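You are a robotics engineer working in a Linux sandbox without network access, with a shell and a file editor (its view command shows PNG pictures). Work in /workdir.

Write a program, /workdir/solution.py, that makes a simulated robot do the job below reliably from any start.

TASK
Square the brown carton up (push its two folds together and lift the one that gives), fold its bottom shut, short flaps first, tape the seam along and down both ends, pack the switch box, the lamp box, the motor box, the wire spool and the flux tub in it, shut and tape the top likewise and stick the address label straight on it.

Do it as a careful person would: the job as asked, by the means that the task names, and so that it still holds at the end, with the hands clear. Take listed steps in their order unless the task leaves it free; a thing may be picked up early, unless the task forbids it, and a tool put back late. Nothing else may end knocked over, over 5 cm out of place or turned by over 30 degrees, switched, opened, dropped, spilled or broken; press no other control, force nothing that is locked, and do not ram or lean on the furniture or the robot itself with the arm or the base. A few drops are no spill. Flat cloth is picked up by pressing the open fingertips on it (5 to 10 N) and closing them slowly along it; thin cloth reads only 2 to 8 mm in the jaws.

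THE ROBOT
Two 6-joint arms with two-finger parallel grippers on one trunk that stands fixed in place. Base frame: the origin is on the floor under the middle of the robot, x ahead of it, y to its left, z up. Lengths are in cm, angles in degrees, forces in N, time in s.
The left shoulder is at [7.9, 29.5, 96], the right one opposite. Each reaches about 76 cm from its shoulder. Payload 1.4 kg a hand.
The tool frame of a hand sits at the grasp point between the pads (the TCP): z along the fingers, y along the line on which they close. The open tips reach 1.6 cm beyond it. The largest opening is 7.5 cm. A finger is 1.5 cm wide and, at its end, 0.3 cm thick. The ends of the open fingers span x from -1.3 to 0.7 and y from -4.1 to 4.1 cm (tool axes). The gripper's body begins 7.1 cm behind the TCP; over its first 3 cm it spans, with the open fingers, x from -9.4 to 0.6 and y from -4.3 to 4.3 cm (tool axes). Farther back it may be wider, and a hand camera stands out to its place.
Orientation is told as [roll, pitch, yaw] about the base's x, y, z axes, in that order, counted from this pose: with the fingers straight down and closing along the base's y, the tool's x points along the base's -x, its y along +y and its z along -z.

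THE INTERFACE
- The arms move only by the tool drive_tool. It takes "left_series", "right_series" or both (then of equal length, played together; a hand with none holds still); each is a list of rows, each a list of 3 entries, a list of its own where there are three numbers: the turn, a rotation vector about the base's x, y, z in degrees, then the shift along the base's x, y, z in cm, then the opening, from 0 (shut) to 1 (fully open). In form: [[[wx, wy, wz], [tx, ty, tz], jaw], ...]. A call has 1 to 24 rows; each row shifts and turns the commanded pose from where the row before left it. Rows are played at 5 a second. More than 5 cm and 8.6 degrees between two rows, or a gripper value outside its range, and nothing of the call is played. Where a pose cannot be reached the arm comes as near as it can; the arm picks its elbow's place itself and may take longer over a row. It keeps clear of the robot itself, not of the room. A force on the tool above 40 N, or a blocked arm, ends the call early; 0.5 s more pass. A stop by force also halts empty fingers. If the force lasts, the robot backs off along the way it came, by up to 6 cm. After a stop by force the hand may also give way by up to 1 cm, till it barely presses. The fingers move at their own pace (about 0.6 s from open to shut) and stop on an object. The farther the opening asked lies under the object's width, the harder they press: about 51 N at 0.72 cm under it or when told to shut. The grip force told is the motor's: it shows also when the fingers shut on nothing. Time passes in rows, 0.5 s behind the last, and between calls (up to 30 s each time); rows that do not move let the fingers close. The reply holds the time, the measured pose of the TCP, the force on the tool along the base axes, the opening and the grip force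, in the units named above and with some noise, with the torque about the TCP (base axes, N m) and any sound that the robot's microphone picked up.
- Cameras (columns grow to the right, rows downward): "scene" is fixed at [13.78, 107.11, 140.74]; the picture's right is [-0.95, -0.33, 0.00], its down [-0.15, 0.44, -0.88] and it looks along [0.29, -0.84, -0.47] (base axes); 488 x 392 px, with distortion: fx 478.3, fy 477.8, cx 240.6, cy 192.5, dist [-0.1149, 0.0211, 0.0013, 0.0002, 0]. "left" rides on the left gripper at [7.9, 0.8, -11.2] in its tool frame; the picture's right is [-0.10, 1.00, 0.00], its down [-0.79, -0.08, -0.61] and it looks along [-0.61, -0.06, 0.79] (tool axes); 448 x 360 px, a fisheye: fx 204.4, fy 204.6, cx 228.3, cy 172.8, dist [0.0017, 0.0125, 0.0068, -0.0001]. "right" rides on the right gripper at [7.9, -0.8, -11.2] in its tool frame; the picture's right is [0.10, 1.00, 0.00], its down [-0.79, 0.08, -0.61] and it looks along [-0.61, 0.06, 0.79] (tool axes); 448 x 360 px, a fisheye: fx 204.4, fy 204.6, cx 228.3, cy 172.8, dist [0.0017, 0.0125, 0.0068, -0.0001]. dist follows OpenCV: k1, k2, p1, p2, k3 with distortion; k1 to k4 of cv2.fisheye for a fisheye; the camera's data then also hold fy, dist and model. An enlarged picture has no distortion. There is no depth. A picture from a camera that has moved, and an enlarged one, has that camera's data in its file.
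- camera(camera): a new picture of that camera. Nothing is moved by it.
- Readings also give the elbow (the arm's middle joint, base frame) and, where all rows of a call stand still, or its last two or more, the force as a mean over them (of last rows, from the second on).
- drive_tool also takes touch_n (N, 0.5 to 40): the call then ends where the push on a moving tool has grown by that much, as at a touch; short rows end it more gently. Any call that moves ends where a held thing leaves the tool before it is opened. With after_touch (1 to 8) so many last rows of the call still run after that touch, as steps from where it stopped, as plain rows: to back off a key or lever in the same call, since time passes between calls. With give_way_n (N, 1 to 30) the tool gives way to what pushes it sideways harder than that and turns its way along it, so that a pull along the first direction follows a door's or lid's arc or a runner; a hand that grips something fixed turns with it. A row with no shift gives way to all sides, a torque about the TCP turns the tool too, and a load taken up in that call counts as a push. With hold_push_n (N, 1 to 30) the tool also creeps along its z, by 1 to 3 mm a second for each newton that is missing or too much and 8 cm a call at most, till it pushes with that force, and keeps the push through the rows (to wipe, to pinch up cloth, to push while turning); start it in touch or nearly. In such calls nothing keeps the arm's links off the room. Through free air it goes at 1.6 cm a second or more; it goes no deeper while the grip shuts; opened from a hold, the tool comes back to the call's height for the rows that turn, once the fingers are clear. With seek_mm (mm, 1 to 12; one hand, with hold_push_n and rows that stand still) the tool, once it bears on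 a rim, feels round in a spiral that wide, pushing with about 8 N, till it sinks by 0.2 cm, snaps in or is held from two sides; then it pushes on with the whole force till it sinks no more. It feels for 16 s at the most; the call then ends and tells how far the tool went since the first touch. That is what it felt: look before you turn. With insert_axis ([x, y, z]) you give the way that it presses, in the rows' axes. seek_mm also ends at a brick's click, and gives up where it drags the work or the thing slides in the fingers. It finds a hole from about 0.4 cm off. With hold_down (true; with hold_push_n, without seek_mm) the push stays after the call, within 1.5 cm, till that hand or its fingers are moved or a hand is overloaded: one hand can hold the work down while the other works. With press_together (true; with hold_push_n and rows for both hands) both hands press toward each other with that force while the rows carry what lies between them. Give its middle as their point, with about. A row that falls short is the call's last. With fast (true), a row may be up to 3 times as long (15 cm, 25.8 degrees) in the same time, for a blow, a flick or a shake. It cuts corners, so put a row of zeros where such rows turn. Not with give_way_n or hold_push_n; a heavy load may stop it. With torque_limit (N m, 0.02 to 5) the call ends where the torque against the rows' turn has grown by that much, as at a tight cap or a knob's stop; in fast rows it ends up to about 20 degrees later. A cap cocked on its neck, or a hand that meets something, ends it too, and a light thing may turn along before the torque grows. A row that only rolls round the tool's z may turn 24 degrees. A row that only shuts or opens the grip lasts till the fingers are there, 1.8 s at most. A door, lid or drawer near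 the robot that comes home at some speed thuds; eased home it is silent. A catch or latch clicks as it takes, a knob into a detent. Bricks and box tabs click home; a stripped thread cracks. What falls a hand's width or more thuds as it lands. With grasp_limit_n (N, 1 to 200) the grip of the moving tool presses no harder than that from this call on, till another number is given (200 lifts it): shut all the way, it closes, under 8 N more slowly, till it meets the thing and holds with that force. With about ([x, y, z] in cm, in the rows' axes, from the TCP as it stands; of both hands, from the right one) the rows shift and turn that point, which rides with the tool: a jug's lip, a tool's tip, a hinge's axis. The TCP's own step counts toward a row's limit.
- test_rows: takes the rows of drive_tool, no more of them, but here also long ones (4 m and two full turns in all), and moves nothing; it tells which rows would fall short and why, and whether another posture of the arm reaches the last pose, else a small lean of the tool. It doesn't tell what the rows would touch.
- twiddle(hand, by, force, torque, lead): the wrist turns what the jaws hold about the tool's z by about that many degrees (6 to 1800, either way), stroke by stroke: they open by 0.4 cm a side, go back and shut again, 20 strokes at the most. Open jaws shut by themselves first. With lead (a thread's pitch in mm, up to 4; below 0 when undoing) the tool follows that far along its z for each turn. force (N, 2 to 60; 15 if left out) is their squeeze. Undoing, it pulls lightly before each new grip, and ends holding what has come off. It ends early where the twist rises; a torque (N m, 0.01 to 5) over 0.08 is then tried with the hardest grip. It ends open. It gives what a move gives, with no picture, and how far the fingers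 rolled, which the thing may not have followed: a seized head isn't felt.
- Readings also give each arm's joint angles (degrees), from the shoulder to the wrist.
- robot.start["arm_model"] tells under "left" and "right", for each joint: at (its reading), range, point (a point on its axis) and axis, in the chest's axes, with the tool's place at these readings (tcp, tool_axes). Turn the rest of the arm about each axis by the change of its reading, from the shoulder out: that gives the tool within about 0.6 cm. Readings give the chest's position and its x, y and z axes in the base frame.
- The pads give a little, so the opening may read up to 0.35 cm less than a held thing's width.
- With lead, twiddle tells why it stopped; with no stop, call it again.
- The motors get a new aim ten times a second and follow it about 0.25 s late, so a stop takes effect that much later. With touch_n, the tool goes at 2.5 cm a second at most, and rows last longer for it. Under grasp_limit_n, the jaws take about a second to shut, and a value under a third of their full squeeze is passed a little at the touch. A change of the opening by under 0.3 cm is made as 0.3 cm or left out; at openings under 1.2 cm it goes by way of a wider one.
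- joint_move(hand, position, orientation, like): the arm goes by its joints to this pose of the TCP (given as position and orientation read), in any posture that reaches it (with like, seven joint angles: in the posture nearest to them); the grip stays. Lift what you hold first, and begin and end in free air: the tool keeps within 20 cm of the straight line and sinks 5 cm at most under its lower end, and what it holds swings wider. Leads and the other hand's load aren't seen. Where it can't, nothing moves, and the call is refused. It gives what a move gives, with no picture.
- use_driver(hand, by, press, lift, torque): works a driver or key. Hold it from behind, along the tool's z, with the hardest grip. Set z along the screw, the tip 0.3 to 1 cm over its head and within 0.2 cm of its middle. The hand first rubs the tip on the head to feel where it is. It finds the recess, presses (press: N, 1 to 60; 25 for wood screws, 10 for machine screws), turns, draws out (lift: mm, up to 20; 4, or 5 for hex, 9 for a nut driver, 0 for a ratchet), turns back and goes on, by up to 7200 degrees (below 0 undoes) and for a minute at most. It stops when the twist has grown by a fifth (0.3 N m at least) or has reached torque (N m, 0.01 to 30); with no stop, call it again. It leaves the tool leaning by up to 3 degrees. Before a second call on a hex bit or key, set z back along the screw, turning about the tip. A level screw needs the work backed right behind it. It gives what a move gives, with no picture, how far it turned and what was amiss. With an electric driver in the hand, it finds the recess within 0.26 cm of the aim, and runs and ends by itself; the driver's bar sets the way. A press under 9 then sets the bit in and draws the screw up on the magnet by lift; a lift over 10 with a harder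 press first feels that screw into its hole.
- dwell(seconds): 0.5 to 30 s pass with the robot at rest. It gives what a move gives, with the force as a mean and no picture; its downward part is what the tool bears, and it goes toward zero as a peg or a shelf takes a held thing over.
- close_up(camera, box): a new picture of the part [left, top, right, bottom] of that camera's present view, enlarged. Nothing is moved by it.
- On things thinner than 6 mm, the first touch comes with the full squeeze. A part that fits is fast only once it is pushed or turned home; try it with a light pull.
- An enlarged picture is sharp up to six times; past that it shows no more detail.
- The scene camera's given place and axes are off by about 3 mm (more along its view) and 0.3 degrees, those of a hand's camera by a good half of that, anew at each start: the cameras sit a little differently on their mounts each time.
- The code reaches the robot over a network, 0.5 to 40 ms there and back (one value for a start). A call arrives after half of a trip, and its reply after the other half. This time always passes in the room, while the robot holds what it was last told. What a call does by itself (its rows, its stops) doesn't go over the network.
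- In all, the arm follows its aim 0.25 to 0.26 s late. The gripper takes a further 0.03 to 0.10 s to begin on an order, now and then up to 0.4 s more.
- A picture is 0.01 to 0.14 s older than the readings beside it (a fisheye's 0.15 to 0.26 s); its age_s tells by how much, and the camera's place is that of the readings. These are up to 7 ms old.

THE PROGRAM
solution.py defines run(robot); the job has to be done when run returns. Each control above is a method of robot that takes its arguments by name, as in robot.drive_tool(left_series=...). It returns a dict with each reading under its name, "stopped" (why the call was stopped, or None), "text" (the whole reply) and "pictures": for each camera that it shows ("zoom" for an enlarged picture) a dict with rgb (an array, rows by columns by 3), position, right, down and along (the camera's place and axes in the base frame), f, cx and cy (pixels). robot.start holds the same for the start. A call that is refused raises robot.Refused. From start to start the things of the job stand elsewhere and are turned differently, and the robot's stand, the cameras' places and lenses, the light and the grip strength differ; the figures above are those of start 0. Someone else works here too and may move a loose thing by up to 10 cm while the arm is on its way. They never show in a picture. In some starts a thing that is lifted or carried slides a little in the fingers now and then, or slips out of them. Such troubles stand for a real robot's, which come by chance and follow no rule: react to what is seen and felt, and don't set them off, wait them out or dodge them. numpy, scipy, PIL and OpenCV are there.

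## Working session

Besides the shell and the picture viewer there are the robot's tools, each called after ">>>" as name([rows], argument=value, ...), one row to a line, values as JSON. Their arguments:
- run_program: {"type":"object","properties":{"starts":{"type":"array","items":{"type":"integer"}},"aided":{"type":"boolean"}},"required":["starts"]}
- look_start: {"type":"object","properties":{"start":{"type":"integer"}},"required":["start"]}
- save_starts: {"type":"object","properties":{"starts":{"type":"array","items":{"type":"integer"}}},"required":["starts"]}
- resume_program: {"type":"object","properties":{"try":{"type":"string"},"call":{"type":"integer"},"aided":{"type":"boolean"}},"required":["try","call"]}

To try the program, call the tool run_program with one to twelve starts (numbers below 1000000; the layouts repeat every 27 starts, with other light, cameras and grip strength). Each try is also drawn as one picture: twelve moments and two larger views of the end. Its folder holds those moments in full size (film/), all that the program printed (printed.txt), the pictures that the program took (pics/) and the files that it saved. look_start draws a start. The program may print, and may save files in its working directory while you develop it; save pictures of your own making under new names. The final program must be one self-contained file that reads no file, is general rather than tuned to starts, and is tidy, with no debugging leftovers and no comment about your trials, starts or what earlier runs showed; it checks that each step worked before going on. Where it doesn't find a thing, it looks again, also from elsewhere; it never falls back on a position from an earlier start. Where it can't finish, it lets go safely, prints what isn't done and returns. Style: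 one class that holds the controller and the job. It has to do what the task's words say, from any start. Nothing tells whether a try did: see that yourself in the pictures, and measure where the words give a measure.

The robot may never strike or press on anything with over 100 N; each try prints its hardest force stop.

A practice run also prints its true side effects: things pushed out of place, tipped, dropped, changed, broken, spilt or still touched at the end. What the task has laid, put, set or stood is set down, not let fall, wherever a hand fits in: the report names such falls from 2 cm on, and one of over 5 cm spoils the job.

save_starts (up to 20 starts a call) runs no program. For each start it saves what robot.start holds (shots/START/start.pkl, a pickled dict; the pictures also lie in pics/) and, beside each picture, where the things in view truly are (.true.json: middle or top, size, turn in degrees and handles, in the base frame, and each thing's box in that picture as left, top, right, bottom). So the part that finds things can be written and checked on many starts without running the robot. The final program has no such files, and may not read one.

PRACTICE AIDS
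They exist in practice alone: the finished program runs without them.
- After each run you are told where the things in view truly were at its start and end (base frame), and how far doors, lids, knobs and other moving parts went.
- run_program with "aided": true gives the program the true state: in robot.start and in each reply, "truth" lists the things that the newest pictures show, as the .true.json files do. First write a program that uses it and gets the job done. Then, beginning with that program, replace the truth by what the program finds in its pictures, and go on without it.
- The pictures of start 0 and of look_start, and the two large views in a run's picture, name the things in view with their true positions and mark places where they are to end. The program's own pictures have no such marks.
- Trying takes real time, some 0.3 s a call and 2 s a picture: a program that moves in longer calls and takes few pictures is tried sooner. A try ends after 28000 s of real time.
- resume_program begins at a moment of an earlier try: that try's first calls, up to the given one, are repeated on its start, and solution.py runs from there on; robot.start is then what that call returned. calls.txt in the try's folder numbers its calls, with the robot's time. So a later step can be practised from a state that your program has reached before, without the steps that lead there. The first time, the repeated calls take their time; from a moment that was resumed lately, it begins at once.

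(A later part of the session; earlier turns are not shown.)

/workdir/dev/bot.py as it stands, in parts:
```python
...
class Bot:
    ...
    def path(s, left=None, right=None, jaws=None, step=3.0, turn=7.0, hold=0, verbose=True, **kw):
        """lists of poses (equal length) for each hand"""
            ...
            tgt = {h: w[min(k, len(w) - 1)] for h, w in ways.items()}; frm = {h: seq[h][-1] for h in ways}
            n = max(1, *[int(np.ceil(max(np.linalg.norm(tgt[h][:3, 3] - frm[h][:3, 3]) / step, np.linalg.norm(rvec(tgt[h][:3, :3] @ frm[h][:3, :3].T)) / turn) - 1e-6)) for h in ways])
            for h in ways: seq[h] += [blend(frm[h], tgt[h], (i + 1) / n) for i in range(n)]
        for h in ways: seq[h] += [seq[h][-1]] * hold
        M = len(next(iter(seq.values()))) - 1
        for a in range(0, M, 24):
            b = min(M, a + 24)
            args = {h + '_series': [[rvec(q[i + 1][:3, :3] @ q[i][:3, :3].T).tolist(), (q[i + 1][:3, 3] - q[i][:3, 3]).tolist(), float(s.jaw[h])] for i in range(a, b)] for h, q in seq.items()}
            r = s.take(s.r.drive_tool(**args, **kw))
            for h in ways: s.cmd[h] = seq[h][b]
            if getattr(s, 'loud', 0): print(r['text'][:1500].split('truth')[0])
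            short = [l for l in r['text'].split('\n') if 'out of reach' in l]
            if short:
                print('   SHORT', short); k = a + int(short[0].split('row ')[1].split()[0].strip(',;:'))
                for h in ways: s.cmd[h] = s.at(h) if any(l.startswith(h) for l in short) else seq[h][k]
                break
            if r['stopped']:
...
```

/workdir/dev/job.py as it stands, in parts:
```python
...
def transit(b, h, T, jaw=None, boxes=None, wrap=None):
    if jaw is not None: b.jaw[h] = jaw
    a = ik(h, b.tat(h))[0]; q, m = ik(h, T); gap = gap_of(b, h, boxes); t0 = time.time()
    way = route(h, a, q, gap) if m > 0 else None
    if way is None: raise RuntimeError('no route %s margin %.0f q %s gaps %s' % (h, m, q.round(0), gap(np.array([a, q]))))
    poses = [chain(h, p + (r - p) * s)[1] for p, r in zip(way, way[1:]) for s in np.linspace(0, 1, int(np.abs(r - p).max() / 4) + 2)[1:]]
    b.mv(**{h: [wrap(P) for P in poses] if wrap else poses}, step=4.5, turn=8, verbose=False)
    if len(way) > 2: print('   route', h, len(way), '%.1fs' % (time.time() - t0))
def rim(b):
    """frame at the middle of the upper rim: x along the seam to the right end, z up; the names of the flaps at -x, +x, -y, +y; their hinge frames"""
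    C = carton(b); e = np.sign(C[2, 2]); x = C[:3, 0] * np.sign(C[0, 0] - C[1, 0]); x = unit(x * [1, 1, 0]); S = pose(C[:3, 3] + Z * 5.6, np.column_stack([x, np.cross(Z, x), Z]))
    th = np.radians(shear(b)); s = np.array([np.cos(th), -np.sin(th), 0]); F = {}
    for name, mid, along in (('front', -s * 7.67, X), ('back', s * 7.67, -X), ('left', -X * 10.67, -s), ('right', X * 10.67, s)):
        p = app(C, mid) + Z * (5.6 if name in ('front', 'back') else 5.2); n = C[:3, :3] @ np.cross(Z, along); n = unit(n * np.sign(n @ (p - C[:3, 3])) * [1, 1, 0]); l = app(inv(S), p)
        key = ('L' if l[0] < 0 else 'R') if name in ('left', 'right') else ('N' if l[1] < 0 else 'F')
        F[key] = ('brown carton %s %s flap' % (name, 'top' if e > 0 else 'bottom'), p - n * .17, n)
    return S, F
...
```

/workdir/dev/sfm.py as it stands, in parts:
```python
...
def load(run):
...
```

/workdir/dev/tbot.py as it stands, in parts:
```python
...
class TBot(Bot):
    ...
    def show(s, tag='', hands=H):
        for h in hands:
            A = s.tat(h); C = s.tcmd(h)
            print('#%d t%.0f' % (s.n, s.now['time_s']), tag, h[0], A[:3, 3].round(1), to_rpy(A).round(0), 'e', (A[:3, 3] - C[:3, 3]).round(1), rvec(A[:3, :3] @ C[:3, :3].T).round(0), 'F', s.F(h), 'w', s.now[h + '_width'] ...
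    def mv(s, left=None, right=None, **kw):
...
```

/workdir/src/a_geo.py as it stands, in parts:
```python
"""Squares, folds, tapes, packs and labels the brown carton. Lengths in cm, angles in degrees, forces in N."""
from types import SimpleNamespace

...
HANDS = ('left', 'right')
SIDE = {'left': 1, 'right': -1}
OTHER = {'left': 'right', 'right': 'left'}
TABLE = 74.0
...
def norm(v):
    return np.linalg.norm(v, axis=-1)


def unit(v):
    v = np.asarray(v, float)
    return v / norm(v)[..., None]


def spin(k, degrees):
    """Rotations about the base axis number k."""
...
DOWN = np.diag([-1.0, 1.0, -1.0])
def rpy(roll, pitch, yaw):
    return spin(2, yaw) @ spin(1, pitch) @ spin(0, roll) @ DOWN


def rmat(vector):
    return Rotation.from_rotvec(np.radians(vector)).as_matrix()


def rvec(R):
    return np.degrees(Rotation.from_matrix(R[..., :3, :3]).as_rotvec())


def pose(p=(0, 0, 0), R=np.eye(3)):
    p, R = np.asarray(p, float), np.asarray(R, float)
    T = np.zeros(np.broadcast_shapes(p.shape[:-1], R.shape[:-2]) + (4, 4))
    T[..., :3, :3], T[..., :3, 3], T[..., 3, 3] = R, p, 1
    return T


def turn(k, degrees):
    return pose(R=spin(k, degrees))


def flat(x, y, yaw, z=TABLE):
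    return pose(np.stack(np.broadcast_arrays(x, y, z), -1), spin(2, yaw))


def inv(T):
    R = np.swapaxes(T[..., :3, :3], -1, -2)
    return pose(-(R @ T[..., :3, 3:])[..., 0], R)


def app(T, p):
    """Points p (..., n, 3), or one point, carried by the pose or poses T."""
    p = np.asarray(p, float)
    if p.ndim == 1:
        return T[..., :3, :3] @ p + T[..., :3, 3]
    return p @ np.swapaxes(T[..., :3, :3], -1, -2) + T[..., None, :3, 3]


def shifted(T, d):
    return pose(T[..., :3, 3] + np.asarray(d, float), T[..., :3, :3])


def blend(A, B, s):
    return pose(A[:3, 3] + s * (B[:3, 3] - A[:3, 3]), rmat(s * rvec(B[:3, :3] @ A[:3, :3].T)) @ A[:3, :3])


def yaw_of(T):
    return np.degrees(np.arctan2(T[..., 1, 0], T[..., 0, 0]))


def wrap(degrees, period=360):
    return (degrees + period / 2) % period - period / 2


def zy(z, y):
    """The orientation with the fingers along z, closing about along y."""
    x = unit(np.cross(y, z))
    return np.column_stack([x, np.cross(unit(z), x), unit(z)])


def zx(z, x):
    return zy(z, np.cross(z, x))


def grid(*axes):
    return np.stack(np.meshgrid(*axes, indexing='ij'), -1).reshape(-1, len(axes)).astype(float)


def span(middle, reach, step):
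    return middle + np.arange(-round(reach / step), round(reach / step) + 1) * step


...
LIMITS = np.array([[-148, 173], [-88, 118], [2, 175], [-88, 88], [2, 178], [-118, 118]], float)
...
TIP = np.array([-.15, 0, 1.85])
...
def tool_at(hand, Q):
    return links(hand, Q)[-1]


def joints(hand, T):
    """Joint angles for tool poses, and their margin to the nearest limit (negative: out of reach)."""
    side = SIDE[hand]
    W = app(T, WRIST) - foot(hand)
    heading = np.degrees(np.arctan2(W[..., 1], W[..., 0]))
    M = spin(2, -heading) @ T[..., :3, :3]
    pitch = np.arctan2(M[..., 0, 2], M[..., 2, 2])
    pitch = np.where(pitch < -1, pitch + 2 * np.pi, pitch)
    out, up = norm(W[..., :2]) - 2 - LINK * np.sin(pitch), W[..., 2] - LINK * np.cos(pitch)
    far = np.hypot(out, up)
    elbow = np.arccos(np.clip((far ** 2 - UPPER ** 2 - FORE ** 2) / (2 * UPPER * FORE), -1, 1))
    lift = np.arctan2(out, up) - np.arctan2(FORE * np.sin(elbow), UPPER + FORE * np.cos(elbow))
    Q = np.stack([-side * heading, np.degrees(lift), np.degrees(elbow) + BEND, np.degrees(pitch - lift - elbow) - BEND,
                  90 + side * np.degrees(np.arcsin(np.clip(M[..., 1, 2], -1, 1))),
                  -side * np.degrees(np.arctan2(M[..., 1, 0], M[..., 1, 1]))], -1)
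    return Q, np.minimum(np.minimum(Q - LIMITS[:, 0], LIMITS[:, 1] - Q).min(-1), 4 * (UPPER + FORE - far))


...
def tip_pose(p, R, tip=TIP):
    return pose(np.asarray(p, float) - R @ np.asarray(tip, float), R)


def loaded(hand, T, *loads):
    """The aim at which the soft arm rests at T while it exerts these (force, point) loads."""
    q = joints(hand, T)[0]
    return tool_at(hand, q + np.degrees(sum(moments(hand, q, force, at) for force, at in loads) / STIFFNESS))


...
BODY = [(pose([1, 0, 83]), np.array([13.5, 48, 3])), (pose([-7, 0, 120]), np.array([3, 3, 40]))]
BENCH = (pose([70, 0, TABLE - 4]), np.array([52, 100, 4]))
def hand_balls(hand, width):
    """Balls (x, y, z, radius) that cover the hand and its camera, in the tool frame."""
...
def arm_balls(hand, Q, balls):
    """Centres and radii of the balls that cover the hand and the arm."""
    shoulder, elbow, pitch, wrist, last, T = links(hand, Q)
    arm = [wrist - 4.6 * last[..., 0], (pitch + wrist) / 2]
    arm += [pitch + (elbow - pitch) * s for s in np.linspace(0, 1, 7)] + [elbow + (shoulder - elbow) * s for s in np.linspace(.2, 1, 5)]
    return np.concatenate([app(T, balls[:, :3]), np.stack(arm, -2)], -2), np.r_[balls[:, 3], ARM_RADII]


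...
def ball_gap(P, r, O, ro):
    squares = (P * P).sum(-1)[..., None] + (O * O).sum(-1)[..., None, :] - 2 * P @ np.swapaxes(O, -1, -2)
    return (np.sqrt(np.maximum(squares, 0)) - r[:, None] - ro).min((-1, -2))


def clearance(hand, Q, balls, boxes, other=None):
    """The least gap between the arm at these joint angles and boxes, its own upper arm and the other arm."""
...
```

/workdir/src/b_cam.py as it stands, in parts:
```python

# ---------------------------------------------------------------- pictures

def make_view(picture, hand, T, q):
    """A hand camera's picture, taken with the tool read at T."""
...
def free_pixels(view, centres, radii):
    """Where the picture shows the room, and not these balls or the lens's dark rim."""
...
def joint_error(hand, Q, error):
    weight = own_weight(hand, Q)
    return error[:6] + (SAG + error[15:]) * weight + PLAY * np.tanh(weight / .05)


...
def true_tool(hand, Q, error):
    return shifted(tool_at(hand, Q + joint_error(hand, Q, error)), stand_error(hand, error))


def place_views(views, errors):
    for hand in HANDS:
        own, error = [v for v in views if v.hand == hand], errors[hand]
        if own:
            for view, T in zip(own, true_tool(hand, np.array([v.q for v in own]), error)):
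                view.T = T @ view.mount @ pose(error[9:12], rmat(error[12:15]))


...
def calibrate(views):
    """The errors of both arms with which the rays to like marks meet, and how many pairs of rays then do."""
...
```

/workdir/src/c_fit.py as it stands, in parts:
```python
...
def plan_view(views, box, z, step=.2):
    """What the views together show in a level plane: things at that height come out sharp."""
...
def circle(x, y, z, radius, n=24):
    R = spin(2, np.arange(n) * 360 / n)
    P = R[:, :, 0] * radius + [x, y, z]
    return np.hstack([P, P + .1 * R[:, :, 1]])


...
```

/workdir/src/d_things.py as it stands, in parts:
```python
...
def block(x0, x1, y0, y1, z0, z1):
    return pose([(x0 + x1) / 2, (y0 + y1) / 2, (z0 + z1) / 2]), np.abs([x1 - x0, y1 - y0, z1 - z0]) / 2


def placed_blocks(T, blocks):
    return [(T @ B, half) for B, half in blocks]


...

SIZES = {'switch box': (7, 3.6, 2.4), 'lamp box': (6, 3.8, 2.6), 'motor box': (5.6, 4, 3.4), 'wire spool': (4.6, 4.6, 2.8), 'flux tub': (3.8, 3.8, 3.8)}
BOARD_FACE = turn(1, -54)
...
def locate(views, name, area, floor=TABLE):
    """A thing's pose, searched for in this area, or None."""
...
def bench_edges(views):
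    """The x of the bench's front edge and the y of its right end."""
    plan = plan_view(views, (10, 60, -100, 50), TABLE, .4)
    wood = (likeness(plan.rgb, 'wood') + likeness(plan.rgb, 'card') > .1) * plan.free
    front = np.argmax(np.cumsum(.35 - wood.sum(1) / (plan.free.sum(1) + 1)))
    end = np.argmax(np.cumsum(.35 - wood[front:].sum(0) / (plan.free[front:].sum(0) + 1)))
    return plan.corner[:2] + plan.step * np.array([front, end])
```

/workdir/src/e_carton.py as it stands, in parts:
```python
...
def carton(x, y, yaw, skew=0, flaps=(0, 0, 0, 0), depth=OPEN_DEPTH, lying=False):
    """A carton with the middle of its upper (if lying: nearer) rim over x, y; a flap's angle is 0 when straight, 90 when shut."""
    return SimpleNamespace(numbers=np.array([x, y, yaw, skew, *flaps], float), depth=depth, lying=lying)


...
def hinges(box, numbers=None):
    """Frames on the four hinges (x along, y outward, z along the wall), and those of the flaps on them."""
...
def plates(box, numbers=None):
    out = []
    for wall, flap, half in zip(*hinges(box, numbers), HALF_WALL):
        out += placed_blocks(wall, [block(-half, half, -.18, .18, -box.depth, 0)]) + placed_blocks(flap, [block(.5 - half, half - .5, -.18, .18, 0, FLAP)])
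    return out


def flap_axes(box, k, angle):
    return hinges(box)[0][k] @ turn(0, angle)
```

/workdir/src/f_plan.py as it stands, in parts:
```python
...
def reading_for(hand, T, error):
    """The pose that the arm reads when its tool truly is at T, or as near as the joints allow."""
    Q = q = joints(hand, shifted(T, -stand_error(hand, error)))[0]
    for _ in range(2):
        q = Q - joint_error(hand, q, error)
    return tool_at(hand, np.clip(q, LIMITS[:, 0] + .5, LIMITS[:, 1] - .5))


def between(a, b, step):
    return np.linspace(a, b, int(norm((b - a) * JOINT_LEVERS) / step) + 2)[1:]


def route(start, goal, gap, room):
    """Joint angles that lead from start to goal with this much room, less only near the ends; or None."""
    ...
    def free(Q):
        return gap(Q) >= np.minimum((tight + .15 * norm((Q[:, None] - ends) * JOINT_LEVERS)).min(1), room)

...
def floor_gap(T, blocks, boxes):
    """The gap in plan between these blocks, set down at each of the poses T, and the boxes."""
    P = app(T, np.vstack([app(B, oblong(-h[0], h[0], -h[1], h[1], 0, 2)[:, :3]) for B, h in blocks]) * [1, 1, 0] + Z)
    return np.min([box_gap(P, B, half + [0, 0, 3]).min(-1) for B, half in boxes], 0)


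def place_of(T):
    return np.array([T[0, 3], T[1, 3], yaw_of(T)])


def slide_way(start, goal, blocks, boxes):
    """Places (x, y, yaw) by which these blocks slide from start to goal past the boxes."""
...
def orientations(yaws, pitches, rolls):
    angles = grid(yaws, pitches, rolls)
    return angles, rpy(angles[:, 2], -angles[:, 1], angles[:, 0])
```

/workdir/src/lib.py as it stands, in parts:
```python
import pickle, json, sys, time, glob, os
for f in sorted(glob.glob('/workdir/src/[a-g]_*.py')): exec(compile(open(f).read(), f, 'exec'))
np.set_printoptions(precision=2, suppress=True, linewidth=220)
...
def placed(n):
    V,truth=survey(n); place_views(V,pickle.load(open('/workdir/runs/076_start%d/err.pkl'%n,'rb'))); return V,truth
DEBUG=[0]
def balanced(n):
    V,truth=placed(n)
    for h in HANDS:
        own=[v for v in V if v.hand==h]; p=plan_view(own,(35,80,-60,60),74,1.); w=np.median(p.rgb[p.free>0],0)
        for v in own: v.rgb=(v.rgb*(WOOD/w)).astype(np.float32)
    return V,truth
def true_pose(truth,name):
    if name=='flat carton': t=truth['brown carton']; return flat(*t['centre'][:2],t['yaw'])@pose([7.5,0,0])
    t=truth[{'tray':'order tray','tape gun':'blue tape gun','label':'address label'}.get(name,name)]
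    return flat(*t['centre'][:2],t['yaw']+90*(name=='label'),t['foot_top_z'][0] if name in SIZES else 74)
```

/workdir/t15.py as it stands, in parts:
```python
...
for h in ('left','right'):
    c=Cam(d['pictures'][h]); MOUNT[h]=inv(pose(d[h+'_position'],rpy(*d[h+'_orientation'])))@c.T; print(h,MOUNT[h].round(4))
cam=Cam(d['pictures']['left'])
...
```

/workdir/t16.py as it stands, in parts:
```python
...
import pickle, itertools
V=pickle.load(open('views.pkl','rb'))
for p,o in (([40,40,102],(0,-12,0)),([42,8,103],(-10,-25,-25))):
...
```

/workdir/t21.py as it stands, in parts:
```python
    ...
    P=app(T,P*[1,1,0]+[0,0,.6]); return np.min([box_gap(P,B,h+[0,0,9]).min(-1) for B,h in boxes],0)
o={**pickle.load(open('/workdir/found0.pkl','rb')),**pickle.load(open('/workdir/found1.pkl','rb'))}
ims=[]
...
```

```bash
cd /workdir; cat > src/g_job.py <<'E'


# ---------------------------------------------------------------- the job's measures

REST = np.array([-25, -5, 105, 66, 88, -15.])
SURVEY = np.array([[-47, 0, 102, 69, 87, -17], [2, 15, 112, 61, 135, 74], [44, 29, 94, 17, 131, 68], [43, -1, 133, 4, 99, 54], [34, 48, 55, 53, 84, 22],
                   [28, 21, 70, 64, 81, 2], [59, 38, 74, 52, 122, -19], [-11, 26, 79, 75, 90, -101], [24, 35, 81, 69, 34, -73], [-21, 24, 91, 69, 53, -77],
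                   [-34, -11, 139, 24, 47, -52], [-29, -51, 151, 25, 83, -35], [17, 28, 88, 64, 115, 13], [20, 39, 65, 78, 83, 25], [-16, 18, 74, 77, 87, -16]], float)
NO_LOAD = np.zeros((0, 4))
WORK_YAW = -35

# The tape gun's frame lies in its middle plane, x along the handle to the head.
GUN_MIDDLE = pose([0, 0, 2.9])
GUN_WEIGHT = 4.5
ROLLER = np.array([14.1, -5, 0])
GUN_BALLS = np.array([(x, -1.7, 0, 1.8) for x in range(-14, 0, 3)] + [(*p[:3], 3.3) for p in circle(3.6, 1, 0, 2.4, 6)]
                     + [(x, y, z, 1.4) for x, y in ((14.1, -5), (12.5, -3.3), (10, -3.5)) for z in (-1.6, 1.4)])
CARRYING_GRASP = pose([-7.5, -1.72, -.5], zy(spin(1, 80) @ X, Y))
TAPING_GRASP = pose([-6, -1.72, -.5], zy(spin(1, 85) @ X, -Y))

# The roller's way in the rim's frame: x, z, the handle's lean, the push along x and along z.
TAPE_START = [(12.6, -5.3, -20, 0, 0), (12.05, -5.3, -20, -6, 0), (12.05, -3, -20, -6, 0), (12.05, -.5, -20, -3, 0), (12.05, 2, -20, -2, 0), (9.2, 2, -20, 0, 0)]
TAPE_FIRST_HALF = [(9.2, 1.3, -20, 0, -3), (9.2, 1.3, -20, 0, -7), (6.5, 1.3, -20, 0, -7), (4, 1.3, -20, 0, -7), (.5, 1.3, -20, 0, -7)]
TAPE_SECOND_HALF = [(-2, 1.3, -5, 0, -7), (-5, 1.3, 15, 0, -7), (-8, 1.3, 30, 0, -7), (-10.2, 1.3, 45, 0, -6), (-11.2, 1.3, 48, 0, -2), (-13, 1, 50, 0, 0),
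                    (-13, -1, 52, 0, 0), (-12.1, -1, 52, 5, 0), (-12.1, -3, 52, 5, 0), (-12.1, -5.6, 52, 5, 0)]

# How the hands stand, in the rim's frame, while the short flaps are at these angles, and for other work on the flaps.
SHORT_ANGLES = [20, 115, 160]
SHORT_STANCES = {'left': [zx([.73, .08, -.67], [-.68, 0, -.74]), zx([.63, -.02, -.77], [-.77, 0, -.63]), zx([.12, -.18, -.98], [-.99, .1, -.14])],
                 'right': [zx([-.17, .62, -.77], [.08, -.8, -.6]), zx([-.45, .45, -.77], [.1, -.86, -.5]), zx([-.05, .28, -.95], [.83, -.5, -.2])]}
LONG_STANCES = {'left': zx([.6, -.45, -.62], [-.7, -.1, -.6]), 'right': zx([.2, .7, -.7], [-.3, -.6, -.7])}
SPREAD_STANCES = {'left': zx([.02, .24, -.97], [.17, -.96, -.24]), 'right': zx([.17, .56, -.81], [-.29, -.76, -.59])}
TIP_STANCES = {'left': zy(spin(2, -60) @ spin(1, 26) @ X, -Z), 'right': zy(spin(2, 70) @ spin(1, 42) @ X, Z) @ spin(2, -30)}
END_HOLD = spin(1, -35) @ DOWN
SIDE_HOLD = zx([.2, -.55, -.81], [.28, -.76, .59])

# For each thing in the order of packing: its place on the carton's floor, and how the hand should lean to put it there.
SLOTS = {'flux tub': (.6, 2.7, 8), 'wire spool': (-4.2, -2.8, 0), 'switch box': (-5.6, 2.9, -3), 'motor box': (2.8, -2.8, 20), 'lamp box': (6.4, 2.8, 33)}
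PINCH_DEPTH = 1.6


def gun_on_carton(S, x, z, lean):
    """The gun's pose with its roller at x, z over the seam."""
    axes = spin(1, -lean) @ np.column_stack([-Z, X, -Y])
    return S @ pose([x, 0, z] - axes @ ROLLER, axes)


def label_grasp(slant, pitch, twist, back=0):
    """The tool's pose on the label's free end, in the frame of the label's feeder."""
    axes = spin(1, pitch) @ spin(0, twist) @ zy(spin(2, slant) @ X, -Z)
    return tip_pose([-4.5, 0, 7.5] + 1.5 * spin(1, pitch)[:, 0], axes, TIP + Z * back)


def load_balls(T, balls):
    return np.c_[app(T, balls[:, :3]), balls[:, 3]]


def area_round(T, reach):
    return T[0, 3] - reach, T[0, 3] + reach, T[1, 3] - reach, T[1, 3] + reach


class Packer:
    """Drives the two arms and does the job."""

    def __init__(self, robot):
        self.robot, self.now = robot, dict(robot.start)
        self.aim = {hand: self.read(hand) for hand in HANDS}
        self.jaw = dict.fromkeys(HANDS, 0.0)
        self.load = dict.fromkeys(HANDS, NO_LOAD)
        self.error = dict.fromkeys(HANDS, 0 * ERROR_SIZES)
        self.gain = dict.fromkeys(HANDS, 1.0)
        self.mount, self.places, self.fixed = {}, {}, []
        self.box = self.grasp = self.spot = self.flat_spot = self.gun_home = self.gun_spot = self.edge = None

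    # ------------------------------------------------------------ readings

    def call(self, control, **arguments):
        reply = getattr(self.robot, control)(**arguments)
        self.now.update(reply)
        return reply

    def read(self, hand):
        return pose(self.now[hand + '_position'], rpy(*self.now[hand + '_orientation']))

    def tool(self, hand):
        return true_tool(hand, joints(hand, self.read(hand))[0], self.error[hand])

    def tip(self, hand, tip=TIP):
        return app(self.tool(hand), tip)

    def width(self, hand):
        return self.now[hand + '_width']

    def posture(self, hand):
        return joints(hand, self.tool(hand))[0]

    def reach(self, hand, T):
        """Joint angles for true poses, and how far the motors then are from their limits."""
        Q, margin = joints(hand, T)
        motors = Q - joint_error(hand, Q, self.error[hand])
        return Q, np.minimum(margin + 2, np.minimum(motors - LIMITS[:, 0], LIMITS[:, 1] - motors).min(-1))

    def balls(self, hand, width=None):
        return np.vstack([hand_balls(hand, self.width(hand) if width is None else width), self.load[hand]])

    def arm(self, hand):
        return arm_balls(hand, self.posture(hand), self.balls(hand))

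    def things(self, *but):
        return [box for name, T in self.places.items() if name not in but for box in placed_blocks(T, THINGS[name].blocks)]

    def room(self, *but):
        return BODY + [BENCH] + self.fixed + self.things(*but) + (plates(self.box) if self.box and 'carton' not in but else [])

    # ------------------------------------------------------------ moving

    def play(self, goals, step, rest=0, shortfalls=4, **options):
        """Moves the hands in step through these poses, given as the arms read them."""
        track, owner = {hand: [self.aim[hand]] for hand in goals}, []
        for k in range(max(map(len, goals.values()))):
            legs = {hand: (track[hand][-1], way[min(k, len(way) - 1)]) for hand, way in goals.items()}
            size = max(max(norm(B[:3, 3] - A[:3, 3]) / step, norm(rvec(B @ inv(A))) / min(8, 3 + 1.5 * step)) for A, B in legs.values())
            n = int(size) + 1
            owner += [k] * n
            for hand, (A, B) in legs.items():
                track[hand] += [blend(A, B, (i + 1) / n) for i in range(n)]
        owner += owner[-1:] * rest
        for first in range(0, len(owner), 24):
            part = {hand: (way + way[-1:] * rest)[first:first + 25] for hand, way in track.items()}
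            rows = {hand + '_series': [[rvec(B @ inv(A)).tolist(), (B - A)[:3, 3].tolist(), float(self.jaw[hand])] for A, B in zip(way, way[1:])]
                    for hand, way in part.items()}
            reply = self.call('drive_tool', **rows, **options)
            short = {hand: int(row) for hand, row in re.findall(r'(left|right) hand out of reach.*?row (\d+)', reply['text'])}
            row = min(short.values(), default=24)
            for hand, way in part.items():
                self.aim[hand] = self.read(hand) if hand in short or reply['stopped'] and not short else way[min(row, len(way) - 1)]
            if short and shortfalls:
                done = owner[first + row - 1] + 1
                if done <= owner[-1]:
                    self.play({hand: way[min(done, len(way) - 1):] for hand, way in goals.items()}, step, rest, shortfalls - 1, **options)
                return
            if short or reply['stopped']:
                raise RuntimeError('an arm was stopped: %s' % (reply['stopped'] or 'out of reach'))

    def drive(self, ways, step=3.0, rest=0):
        """Moves the hands in step through these true poses."""
        self.play({hand: [reading_for(hand, T, self.error[hand]) for T in np.reshape(way, (-1, 4, 4))] for hand, way in ways.items()}, step, rest)

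    def nudge(self, hand, shift, step=2.0):
        self.drive({hand: shifted(self.tool(hand), shift)}, step)

    def grip(self, hand, jaw, **options):
        self.jaw[hand] = jaw
        self.play({hand: [self.aim[hand]]}, 1, 3, **options)

    def arrive(self, hand, T, step=1.5):
        """Moves straight to T and takes up what the soft joints lack."""
        self.drive({hand: T}, step)
        for _ in range(2):
            off, twist = (T - self.tool(hand))[:3, 3], rvec(T @ inv(self.tool(hand)))
            if norm(off) < .2 and norm(twist) < 1:
                break
            A = self.aim[hand]
            self.play({hand: [pose(A[:3, 3] + np.clip(off, -1, 1), rmat(np.clip(twist, -4, 4)) @ A[:3, :3])]}, step)

    def swing(self, hand, way, aim=lambda T: T, step=4.5):
        """Moves through these joint angles."""
        poses = [tool_at(hand, q) for a, b in zip(way, way[1:]) for q in between(a, b, 1)]
        kept = poses[:1]
        for T, after in zip(poses[1:], poses[2:]):
            if norm((after - kept[-1])[:3, 3]) > .95 * step or norm(rvec(after @ inv(kept[-1]))) > 7.5:
                kept.append(T)
        self.play({hand: [aim(T) for T in kept + poses[-1:]]}, step, 1)

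    def travel(self, hand, T, jaw=None):
        """Moves to T round whatever is in the way."""
        if jaw is not None:
            self.jaw[hand] = jaw
        balls, boxes, other = self.balls(hand, max(self.width(hand), 7.5 * self.jaw[hand])), self.room(), self.arm(OTHER[hand])
        goal, margin = self.reach(hand, T)
        for room in (2.5, 1.2):
            way = margin > -3 and route(self.posture(hand), goal, lambda Q: clearance(hand, Q, balls, boxes, other), room)
            if way:
                return self.swing(hand, way, lambda T: reading_for(hand, self.bearing(hand, T), self.error[hand]), 3 if len(self.load[hand]) else 4.5)
        raise RuntimeError('no way is free for the %s hand' % hand)

    def retire(self, *hands):
        for hand in hands or HANDS:
            self.travel(hand, tool_at(hand, REST))

    def bearing(self, hand, T, push=0 * Z):
        """The aim for T that makes up for the weight of a held gun and for its roller's push."""
        if hand == 'left' or self.grasp is None:
            return T
        G = T @ inv(self.grasp)
        return loaded(hand, T, (Z * GUN_WEIGHT, G[:3, 3]), (push, app(G, ROLLER)))

    def lead(self, contact, stages, push, low, high):
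        """Leads both fingertips through contact(hand, stage), a tool pose and axes; where one trails, its push grows within bounds."""
        push, stages = dict.fromkeys(HANDS, np.array(push, float)), [np.broadcast_to(s, 2) for s in stages]
        for start, end in zip(stages, stages[1:]):
            ways = {hand: [contact(hand, s) for s in np.linspace(a, b, 4)[1:]] for hand, a, b in zip(HANDS, start, end)}
            self.drive({hand: [loaded(hand, T, (axes @ push[hand], app(T, TIP))) for T, axes in way] for hand, way in ways.items()}, 1)
            for hand, way in ways.items():
                T, axes = way[-1]
                push[hand] = np.clip(push[hand] + 1.6 * (app(T, TIP) - self.tip(hand)) @ axes, low, high)

    def upright_fingers(self, hand, points, width=0):
        """The steepest orientation in which the fingertips get to all these points with ease."""
        angles, axes = orientations(np.arange(-90, 91, 15), np.arange(-10, 46, 5), [-10, 0, 10])
        Q, margin = self.reach(hand, tip_pose(np.asarray(points)[:, None], axes))
        ease = np.minimum(margin.min(0), 14) / 3 - np.abs(angles) @ [.005, .05, .08]
        best = np.argsort(-ease)[:60]
        gap = clearance(hand, Q[:, best], self.balls(hand, width), BODY + self.fixed + self.things('flat carton')).min(0)
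        return axes[best[np.argmax(ease[best] + 2 * np.minimum(gap, 2))]]

    # ------------------------------------------------------------ seeing

    def see(self, hand):
        picture = self.call('camera', camera=hand)['pictures'][hand]
        view = make_view(picture, hand, self.read(hand), joints(hand, self.read(hand))[0])
        place_views([view], self.error)
        (own, radii), (other, others) = self.arm(hand), self.arm(OTHER[hand])
        view.free = free_pixels(view, np.vstack([own, other]), np.r_[radii, others + .7])
        view.rgb = (view.rgb * self.gain[hand]).astype(np.float32)
        self.mount[hand] = view.mount
        return view

    def look(self, hand, target, far, azimuths=range(-180, 180, 30), elevations=(55, 70, 85)):
        """A picture of the target from the best of these directions."""
        G = grid(azimuths, elevations, np.arange(-180, 180, 20))
        back = spin(2, G[:, 0]) @ spin(1, -G[:, 1])
        T = pose(target + far * back[..., 0], back @ spin(1, -90) @ spin(2, G[:, 2]) @ spin(0, -24)) @ inv(self.mount[hand])
        Q, margin = self.reach(hand, T)
        ease = np.minimum(margin, 15) / 4 - norm((Q - self.posture(hand)) * JOINT_LEVERS) / 25
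        best = np.argsort(-ease)[:150]
        gap = clearance(hand, Q[best], self.balls(hand), self.room(), self.arm(OTHER[hand]))
        self.travel(hand, T[best[np.argmax(ease[best] + 2 * np.minimum(gap, 3.5))]])
        return self.see(hand)

    def find(self, name, hand):
        """Looks for a thing round its last place, from several sides if need be."""
        last, views = self.places[name], []
        size = norm(THINGS[name].lines[:, :2]).max()
        for azimuths, far in ((range(-180, 180, 30), 22), (range(90, 180, 15), 26), (range(-180, -89, 15), 28)):
            views.append(self.look(hand, app(last, Z * THINGS[name].level), far + .6 * size, azimuths))
            T = locate(views, name, area_round(last, size + 14), last[2, 3])
            if T is not None:
                self.places[name] = T
                return T
        raise RuntimeError('the %s is not to be seen' % name)

    def still_there(self, name, hand):
        """Checks a thing's place from where the hand hovers; if it is gone, finds it anew."""
        last = self.places[name]
        T = locate([self.see(hand)], name, area_round(last, norm(THINGS[name].lines[:, :2]).max() + 3), last[2, 3])
        if T is not None and norm((T - last)[:2, 3]) < .8 and abs(wrap(yaw_of(T) - yaw_of(last), 180)) < 6 + 90 * (len(THINGS[name].yaws) == 1):
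            return True
        self.find(name, hand)
        return False

    def carton_views(self, hands):
        middle = app(rim(self.box), -Z * (5.6 if self.box.lying else 1))
        return [self.look(hand, middle, 32, SIDE[hand] * np.arange(80, 171, 15), (35, 45, 55)) for hand in hands]

    def measure_carton(self, hands=HANDS, doubt=1.0):
        self.carton_views(hands)

    def survey(self):
        """Looks the bench over with both hands, learns the arms' errors from the pictures and finds the things."""
        views = []
        for hand in HANDS:
            self.swing(hand, [self.posture(hand), SURVEY[0]])
        for hand in HANDS:
            for a, b in zip(SURVEY, SURVEY[1:]):
                self.swing(hand, [a, b])
                views.append(self.see(hand))
            self.swing(hand, [SURVEY[-1], SURVEY[0] if hand == 'left' else REST])
        self.error, matched = calibrate(views)
        if matched < 300:
            raise RuntimeError('the pictures of the bench do not agree')
        for hand in HANDS:
            own = [view for view in views if view.hand == hand]
            plan = plan_view(own, (35, 80, -60, 60), TABLE, 1)
            self.gain[hand] = WOOD / np.median(plan.rgb[plan.free > 0], 0)
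            for view in own:
                view.rgb = (view.rgb * self.gain[hand]).astype(np.float32)
        self.edge, end = bench_edges(views)
        self.fixed = [block(-50, 150, end - 20, end, 0, 200)]
        areas = {'board': (50, 95, -45, 55), 'tray': (18, 80, 5, 70), 'flat carton': (15, 80, -35, 50), 'tape gun': (18, 78, -55, 10), 'label': (25, 80, -70, -10)}
        for name in [*areas, *SLOTS]:
            area, floor = (areas[name], TABLE) if name in areas else (area_round(self.places['tray'], 24), TABLE + .4)
            T = locate(views, name, area, floor)
            self.places[name] = flat(np.mean(area[:2]), np.mean(area[2:]), 0, floor) if T is None else T
            if T is None:
                self.find(name, 'left' if self.places[name][1, 3] > 0 else 'right')
        beyond_tray = self.places['tray'][1, 3] + 19
        self.fixed.append(block(self.edge, 120, beyond_tray, 120, TABLE, TABLE + 9))
        self.gun_home = self.places['tape gun']
        self.share_out_bench()

    def share_out_bench(self):
        """Chooses where the carton is squared, where it then stands and where the gun lies in between."""
        boxes = self.fixed + self.things('flat carton', 'tape gun')
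        flat_room, standing_room = [block(-18, 18, -13.1, 13.1, 0, 1), block(-20.5, 23, -6, 6, 0, 1)], [block(-11.5, 11.5, -10, 13, 0, 1)]
        spots = []
        for blocks, best, yaw in ((flat_room, (45.5, 3), -90), (standing_room, (max(43, self.edge + 11.5), 0), WORK_YAW)):
            G = grid(span(best[0], 2, 1), span(best[1], 13, 1), [yaw])
            spots.append(G[np.argmax(np.minimum(floor_gap(flat(*G.T), blocks, boxes), 2.5) - .3 * np.abs(G[:, :2] - best) @ [1.5, 1])])
        self.flat_spot, self.spot = spots
        way = slide_way(place_of(self.places['flat carton']), self.flat_spot, flat_room[:1], boxes)
        taken = [box for place in way[::4] for box in placed_blocks(flat(*place), flat_room[:1])]
        taken += placed_blocks(flat(*self.flat_spot), flat_room) + placed_blocks(flat(*self.spot), [block(-15, 15, -13, 13, 0, 1)])
        T = flat(*grid(np.arange(self.edge, 60, 1.5), np.arange(-75, -15, 1.5), np.arange(-120, 61, 7.5)).T)
        Q, margin = self.reach('right', np.array([shifted(T @ GUN_MIDDLE @ grasp, Z * up) for up in (0, 7) for grasp in (CARRYING_GRASP, TAPING_GRASP)]))
        footing = app(T, [[-3, -3, 0], [-3, 3, 0], [11, -5, 0], [8, 4, 0]])[..., 0].min(-1) - self.edge
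        fit_for = np.flatnonzero((margin.min(0) > 3) & (footing > 1))
        score = np.minimum(margin.min(0)[fit_for], 12) / 4 + np.minimum(footing[fit_for], 3) / 2
        score += np.minimum(floor_gap(T[fit_for], THINGS['tape gun'].blocks, boxes + taken), 3)
        best = np.argsort(-score)[:200]
        gap = clearance('right', Q[:2, fit_for[best]], hand_balls('right', 6), BODY + boxes).min(0)
        self.gun_spot = T[fit_for[best[np.argmax(score[best] + np.minimum(gap, 3))]]]

    # ------------------------------------------------------------ the tape gun

    def take_gun(self, grasp):
        for _ in range(4):
            G = flat(*place_of(self.find('tape gun', 'right'))) @ GUN_MIDDLE
            self.travel('right', shifted(G @ grasp, 7 * Z), .8)
            if not self.still_there('tape gun', 'right'):
                continue
            self.arrive('right', G @ grasp)
            self.grip('right', 0, grasp_limit_n=200)
            if 1.8 < self.width('right') < 3.6:
                self.grasp = inv(G) @ self.tool('right')
                self.load['right'] = load_balls(inv(self.grasp), GUN_BALLS)
                del self.places['tape gun']
                return self.drive({'right': self.bearing('right', shifted(G @ self.grasp, 5 * Z))}, 1.5)
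            self.grip('right', .8)
            self.nudge('right', 7 * Z)
        raise RuntimeError('the tape gun cannot be grasped')

    def put_gun(self, place):
        T = flat(*place_of(place)) @ GUN_MIDDLE @ self.grasp
        self.travel('right', shifted(T, 5 * Z))
        self.drive({'right': [self.bearing('right', shifted(T, .7 * Z)), T]}, 1)
        self.grip('right', .8)
        self.grasp, self.load['right'], self.places['tape gun'] = None, NO_LOAD, place
        self.nudge('right', 7 * Z)

    def clear_gun_away(self):
        """Lays the gun out of the carton's way, turned so that the hand can take it from the other side for taping."""
        self.take_gun(CARRYING_GRASP)
        self.put_gun(self.gun_spot)

    def put_gun_back(self):
        self.take_gun(CARRYING_GRASP)
        self.put_gun(self.gun_home)

    # ------------------------------------------------------------ opening the carton

    def slide_flat(self):
        """Draws the flat carton with two fingertips to where both folds can be reached."""
        for _ in range(6):
            self.retire('right')
            start = place_of(self.find('flat carton', 'left'))
            way = slide_way(start, self.flat_spot, THINGS['flat carton'].blocks, self.fixed + self.things('flat carton'))
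            if (np.abs(way[0] - way[-1]) < [2, 1.2, 5]).all():
                return
            way = way[np.abs(way[:, 2] - way[0, 2]) < 55]
            T = flat(*way.T)
            middle = T[len(T) // 2]
            points = {hand: app(T, app(inv(middle), middle[:3, 3] + [-2, 9 * SIDE[hand], .7])) for hand in HANDS}
            axes = {hand: self.upright_fingers(hand, points[hand][::4]) for hand in HANDS}
            for hand in HANDS:
                self.travel(hand, tip_pose(points[hand][0] + 4 * Z, axes[hand]), 0)

            def contact(hand, s):
                return tip_pose([np.interp(s, range(len(way)), p) for p in points[hand].T], axes[hand]), np.eye(3)

            count = int(max(norm(np.diff(p, axis=0)).sum() for p in points.values()) / 3) + 2
            self.lead(contact, [0, 0, *np.linspace(0, len(way) - 1, count)[1:], len(way) - 1], -7 * Z, [-6, -6, -7], [6, 6, -7])
            self.drive({hand: shifted(self.tool(hand), 5 * Z) for hand in HANDS})
            self.places['flat carton'] = T[-1]
        raise RuntimeError('the flat carton does not slide')

    def push_folds(self):
        """Pushes the two folds together, lifts the one that gives and bends it past square, since it springs back."""
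        K = flat(*place_of(self.places['flat carton']))
        yaw, along = yaw_of(K) + 90, K[:3, 0]
        tips = {'left': TIP - .15 * Y, 'right': TIP + .9 * Y}
        fold_x = {'left': -18, 'right': 18}

        def stance(hand, angle):
            if hand == 'left':
                return rpy(-26 - .55 * np.clip(angle - 60, 0, 60), 0, yaw)
            return rpy(22 + .3 * min(angle, 90) - .3 * max(angle - 118, 0), -.15 * min(angle, 90), yaw)

        def beside(hand, out, z):
            return tip_pose(app(K, [fold_x[hand] - SIDE[hand] * out, 0, z]), stance(hand, 0), tips[hand])

        for hand, jaw in zip(HANDS, (0, .2)):
            self.travel(hand, beside(hand, 1.4, 4), jaw)
        self.drive({hand: [beside(hand, 1.4, -.6), beside(hand, -.8, -.6)] for hand in HANDS}, .6, 1)
        found = {hand: self.tip(hand, tips[hand]) for hand in HANDS}
        if abs(norm(found['left'] - found['right']) - 36.3) > 1.2:
            self.drive({hand: [beside(hand, 1.4, .3), beside(hand, 1.4, 5)] for hand in HANDS})
            return False

        def folds(angle):
            slide, a = along * 9 * np.clip((angle - 25) / 70, 0, 1), np.radians(angle)
            return {'left': found['left'] + slide, 'right': found['right'] + slide + 15 * (Z * np.sin(a) - along * (1 - np.cos(a)))}

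        def pressing(hand, angle, force):
            p = folds(angle)[hand]
            return loaded(hand, tip_pose(p, stance(hand, angle), tips[hand]), (force, p))

        for force, angle in ((8, 0), (20, 0), (20, 6), (20, 10), (18, 15), (15, 22), (12, 30), (9, 45), (7, 60), (6, 75), (5, 90), (4, 105), (5, 118)):
            push = force * unit(folds(angle)['left'] + .3 * Z - folds(angle)['right'])
            self.drive({'left': pressing('left', angle, -push * [1, 1, 0] - Z * (3 + .1 * force)), 'right': pressing('right', angle, push - 2 * Z * (angle == 0))}, .8)
            if angle < 70 and norm(self.tip('left') - self.tip('right')) < norm(folds(angle)['left'] - folds(angle)['right']) - 3.5:
                self.drive({hand: shifted(self.tool(hand), 3 * Z - 4 * SIDE[hand] * along) for hand in HANDS})
                return False
        self.drive({'left': [shifted(self.tool('left'), shift) for shift in (-7 * along + 1.5 * Z, -13 * along + 8 * Z)]})
        self.drive({'right': [pressing('right', angle, -5 * Z) for angle in (128, 136, 142)]}, 1.2, 15)
        self.drive({'right': [pressing('right', angle, 0 * Z) for angle in (135, 120, 105, 95)]}, 1.2)
        self.nudge('right', 7 * along + 3 * Z)
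        del self.places['flat carton']
        self.box = carton(*app(K, [.5, -5.6, 0])[:2], yaw_of(K), 5, lying=True)
        return True

    def square_up(self):
        for _ in range(3):
            self.slide_flat()
            if self.push_folds():
                return self.measure_carton(doubt=2)
        raise RuntimeError('the carton does not open')

    def stand_up(self):
        """Takes the lying carton by its upper flap and stands it on the working spot."""
        start, depth = rim(self.box), self.box.depth
        middle, yaw = app(start, -5.6 * Z), self.box.numbers[2]
        pinch = app(inv(start) @ hinges(self.box)[1][F], [0, 0, FLAP - 1.6]) + 5.6 * Z

        def hold(s, slant, lift=0, back=0):
            tilt = 90 * (1 - s)
            z = TABLE + 7.85 * np.sin(np.radians(tilt)) + (depth - 5.6) * np.cos(np.radians(tilt)) + lift
            C = flat(*(middle[:2] + s * (self.spot[:2] - middle[:2])), yaw + s * (self.spot[2] - yaw), z) @ turn(0, tilt)
            axes = spin(0, -22 * (1 - s)) @ zy(spin(1, -slant) @ -Z, Y)
            return C @ pose(pinch - back * axes[:, 2], axes)

        slants = np.arange(15, 61, 5)
        Q, margin = self.reach('left', np.array([[hold(0, a, 0, 5)] + [hold(s, a, 2 * s) for s in (0, .3, .6, 1)] for a in slants]))
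        gap = clearance('left', Q, hand_balls('left', 5), BODY + self.fixed + self.things()).min(1)
        slant = slants[np.argmax(np.minimum(margin.min(1), 15) + 3 * np.minimum(gap, 2) - np.abs(slants - 35) / 10)]
        self.retire('right')
        self.travel('left', hold(0, slant, 0, 5), .7)
        self.arrive('left', hold(0, slant))
        self.grip('left', 0, grasp_limit_n=200)
        self.drive({'left': [hold(s, slant, 2.5 * s) for s in np.linspace(0, 1, 13)[1:]]})
        self.drive({'left': hold(1, slant)}, .7, 1)
        self.grip('left', .5)
        self.drive({'left': hold(1, slant, 0, 5)})
        self.box = carton(*self.spot, self.box.numbers[3], depth=depth)
        self.measure_carton()

    # ------------------------------------------------------------ flaps

    def on_flaps(self, flaps, stance, radius, out, along=(0, 0)):
        """The contact for lead(): each hand's fingertip on its flap, this far from the hinge and outside the card."""
        S = rim(self.box)

        def contact(hand, angle, out=out, radius=radius):
            k = HANDS.index(hand)
            axes = flap_axes(self.box, flaps[k], angle)
            return tip_pose(app(axes, [along[k], out, radius]), S[:3, :3] @ stance(hand, angle)), axes[:3, :3]
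        return contact

    def draw_back(self, far=5):
        self.drive({hand: self.tool(hand) @ pose(-far * Z) for hand in HANDS})

    def fold_short_flaps(self):
        """Folds them in and presses one after the other down into the carton, so that they stay shut."""
        def stance(hand, angle):
            s = np.interp(angle, SHORT_ANGLES, range(3))
            A, B = SHORT_STANCES[hand][min(int(s), 1):][:2]
            return blend(pose(R=A), pose(R=B), s - min(int(s), 1))[:3, :3]

        contact = self.on_flaps((L, R), stance, 5.8, .5)
        for _ in range(3):
            start = self.box.numbers[4:6].copy()
            if start.min() > 80:
                return
            for hand, angle in zip(HANDS, start):
                self.travel(hand, contact(hand, angle, 2.5)[0], 0)
            stages = [np.maximum(start, a) for a in (-90, -30, -15, 0, 8, 18, 30, 45, 60, 78, 96, 115) if a == -90 or a > start.min()]
            stages += [(115, 135), (115, 150), (115, 162), (115, 162), (115, 120), (135, 120), (150, 120), (162, 120), (162, 120), (120, 115)]
            self.lead(contact, stages, -2 * Y, [-3, -7, -3], [3, 0, 3])
            self.lead(contact, [(120, 115), 60], 0 * Y, 0, 0)
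            self.draw_back()
            self.box.numbers[4:6] = 90
            self.measure_carton()
        if self.box.numbers[4:6].min() < 70:
            raise RuntimeError('the short flaps do not stay shut')

    def fold_long_flaps(self):
        contact = self.on_flaps((F, N), lambda hand, angle: LONG_STANCES[hand], 6, .5, (-2, -1))
        for _ in range(3):
            start = self.box.numbers[[4 + F, 4 + N]]
            for hand, angle in zip(HANDS, start):
                self.travel(hand, contact(hand, angle, 2.5)[0], 0)
            self.lead(contact, [start] + [np.maximum(start, a) for a in (10, 22, 36, 50, 65, 80, 92, 98, 98) if a > start.min()], -2 * Y, [-3, -9, -3], [3, 0, 3])
            self.lead(contact, [96, 60, 30], 0 * Y, 0, 0)
            self.draw_back()
            self.box.numbers[6:] = 50
            self.measure_carton()
            if self.box.numbers[6:].min() > 40:
                return
        raise RuntimeError('the long flaps do not stay folded')

    def spread_short_flaps(self):
        """Bends them outward to make room for the hand."""
        contact = self.on_flaps((L, R), lambda hand, angle: SPREAD_STANCES[hand], 6, -.5)
        for _ in range(3):
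            start = self.box.numbers[4:6].copy()
            for hand, angle in zip(HANDS, start):
                self.travel(hand, contact(hand, angle, -2, 9.5)[0], 0)
            self.drive({hand: contact(hand, angle, -1.5)[0] for hand, angle in zip(HANDS, start)})
            self.lead(contact, [start] + [np.minimum(start, a) for a in (0, -10, -22, -36, -52, -68, -85)], 2 * Y, [-3, 0, -3], [3, 7, 3])
            self.drive({hand: [contact(hand, angle, out)[0] for angle, out in ((-60, -.5), (-35, -1), (-20, -2.5))] for hand in HANDS}, 1.5)
            self.drive({hand: shifted(self.tool(hand), 4 * Z) for hand in HANDS})
            self.box.numbers[4:6] = -40
            self.measure_carton()
            if self.box.numbers[4:6].max() < -25:
                return
        raise RuntimeError('the short flaps do not stay open')

    # ------------------------------------------------------------ taping

    def roll(self, S, way):
        """Rolls the gun through these stations, keeping it on the seam; returns where the roller has got to."""
        drift = 0
        for x, z, lean, along, down in way:
            T = shifted(gun_on_carton(S, x, z, lean), drift * S[:3, 1]) @ self.grasp
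            self.drive({'right': self.bearing('right', T, S[:3, :3] @ [along, 0, down])}, .8)
            roller = app(inv(S) @ self.tool('right') @ inv(self.grasp), ROLLER)
            drift = np.clip(drift - .7 * roller[1], -1, 1)
        return roller

    def press_down(self, T, force):
        self.drive({'left': loaded('left', T, (-Z * force, app(T, TIP)))}, 1)

    def tape(self):
        """Holds the long flaps shut with the left hand and rolls the tape up one end, along the seam and down the other."""
        self.take_gun(TAPING_GRASP)
        S = rim(self.box)
        self.travel('left', S @ tip_pose([-7.5, 0, 7.8], END_HOLD), .9)
        for z, jaw, force in ((4.3, .8, 0), (2.5, .65, 5), (1, .5, 10), (.2, .42, 13)):
            self.jaw['left'] = jaw
            self.press_down(S @ tip_pose([-7.5, 0, z], END_HOLD), force)
        self.box.numbers[4:] = 90
        self.travel('right', gun_on_carton(S, 14.5, -5, -20) @ self.grasp)
        if self.roll(S, TAPE_START)[0] > 10.6:
            self.roll(S, [(8, 2.4, -20, 0, 0), (8.5, 2, -20, 0, 0)])
        self.roll(S, TAPE_FIRST_HALF)
        self.drive({'left': [S @ tip_pose([-8, 0, z], END_HOLD) for z in (0, 3)]}, 1)
        self.travel('left', S @ tip_pose([-1, 6.5, 3], SIDE_HOLD), 0)
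        self.press_down(S @ tip_pose([-1, 5.7, .5], SIDE_HOLD), 14)
        self.roll(S, TAPE_SECOND_HALF)
        for lean in (44, 36, 28, 20):
            self.roll(S, [(-12.1, -5.6, lean, 5, 0)])
            if 'snap' in self.now['text']:
                break
        self.roll(S, [(-12.3, -5.6, lean, 0, 0), (-16.5, -5.6, lean, 0, 0)])
        self.drive({'left': [S @ tip_pose(p, SIDE_HOLD) for p in ([-1, 5.7, .5], [-1, 8, 4])]})
        self.retire('left')
        self.drive({'right': self.bearing('right', gun_on_carton(S, -18, 4, lean) @ self.grasp)}, 2)
        self.put_gun(self.gun_spot)
        self.measure_carton()
        if self.box.numbers[6:].min() < 80:
            raise RuntimeError('the tape does not hold the flaps')

    # ------------------------------------------------------------ turning the carton over

    def tip_over(self):
        """Tips the carton between two fingertips, and lets its taped end down on the far one."""
        G = flat(*self.box.numbers[:3])
        stances = {hand: G[:3, :3] @ TIP_STANCES[hand] for hand in HANDS}

        def tilted(angle):
            return G @ pose([0, 7.85 - 17.2 * min(angle / 48, 1), 0], spin(0, -angle))

        def pin(hand, angle, gap, force):
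            K = tilted(angle)
            out = K[:3, 1] * SIDE[hand]
            p = app(K, [0, 0, 13.3] if hand == 'left' else [0, -15.7, 16.7]) + out * (.3 + gap)
            return loaded(hand, tip_pose(p, stances[hand]), (-out * force, p))

        for hand in HANDS:
            self.travel(hand, pin(hand, 0, 2.5, 0), 0)
        self.drive({hand: [pin(hand, 0, 0, 0)] + [pin(hand, angle, 0, 4 * (angle < 50)) for angle in np.linspace(0, 54, 15)] for hand in HANDS}, 1)
        self.nudge('right', 4 * Z - 4 * G[:3, 1])
        way = []
        for angle in range(60, 91, 6):
            back = np.interp(angle, [54, 84, 90], [4.5, 2, -1.5])
            p = app(tilted(angle), OPEN_DEPTH * Z) + back * stances['left'][:, 2] - Z * (.8 + .25 * back)
            way.append(tip_pose(np.maximum(p, [-99, -99, TABLE + 1.6]), stances['left']))
        self.drive({'left': way}, .6)
        self.nudge('left', 2 * G[:3, 1] + 7 * Z)
        self.box = carton(*app(G, [0, .3, 0])[:2], self.box.numbers[2], depth=SHUT_DEPTH, lying=True)
        self.measure_carton(doubt=2.5)

    # ------------------------------------------------------------ packing

    def inside(self):
        """The carton's walls and flaps as thick blocks that leave only its inside free."""
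        return [box for wall, flap, half in zip(*hinges(self.box), HALF_WALL)
                for box in placed_blocks(wall, [block(-30, 30, -.18, 20, -20, 0)]) + placed_blocks(flap, [block(.5 - half, half - .5, -.18, 10, 0, FLAP)])]

    def plan_pick(self, name):
        """The tool's pose on a thing, the hand's pitch and the width between the fingers."""
        (length, breadth, height), T = SIZES[name], self.places[name]
        yaws = np.arange(-120, 121, 10) if length == breadth else yaw_of(T) + np.arange(0, 360, 90 if length < 6.3 else 180)
        angles, axes = orientations(yaws, np.arange(-10, 46, 5), np.arange(-20, 21, 5))
        widths = np.where(np.abs(wrap(angles[:, 0] - yaw_of(T), 180)) < 45, breadth, length)
        poses = tip_pose(app(T, Z * (height - PINCH_DEPTH)), axes)
        Q, margin = self.reach('left', np.array([poses, shifted(poses, 5 * Z)]))
        score = np.minimum(margin.min(0), 20) / 15 - 9 * (margin.min(0) < 3) - np.abs(angles[:, 1] - SLOTS[name][2]) / 15 - np.abs(angles[:, 2]) / 8 - (widths > breadth)
        for width in set(widths):
            score[widths == width] += 4 * np.minimum(clearance('left', Q[0, widths == width], hand_balls('left', min(width + 2.2, 7.5)), self.room(name, 'tray')), .6)
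        best = score.argmax()
        return poses[best], angles[best, 1], widths[best]

    def plan_place(self, name, pitch, width):
        """The tool's poses from over the carton down to a thing's place in it."""
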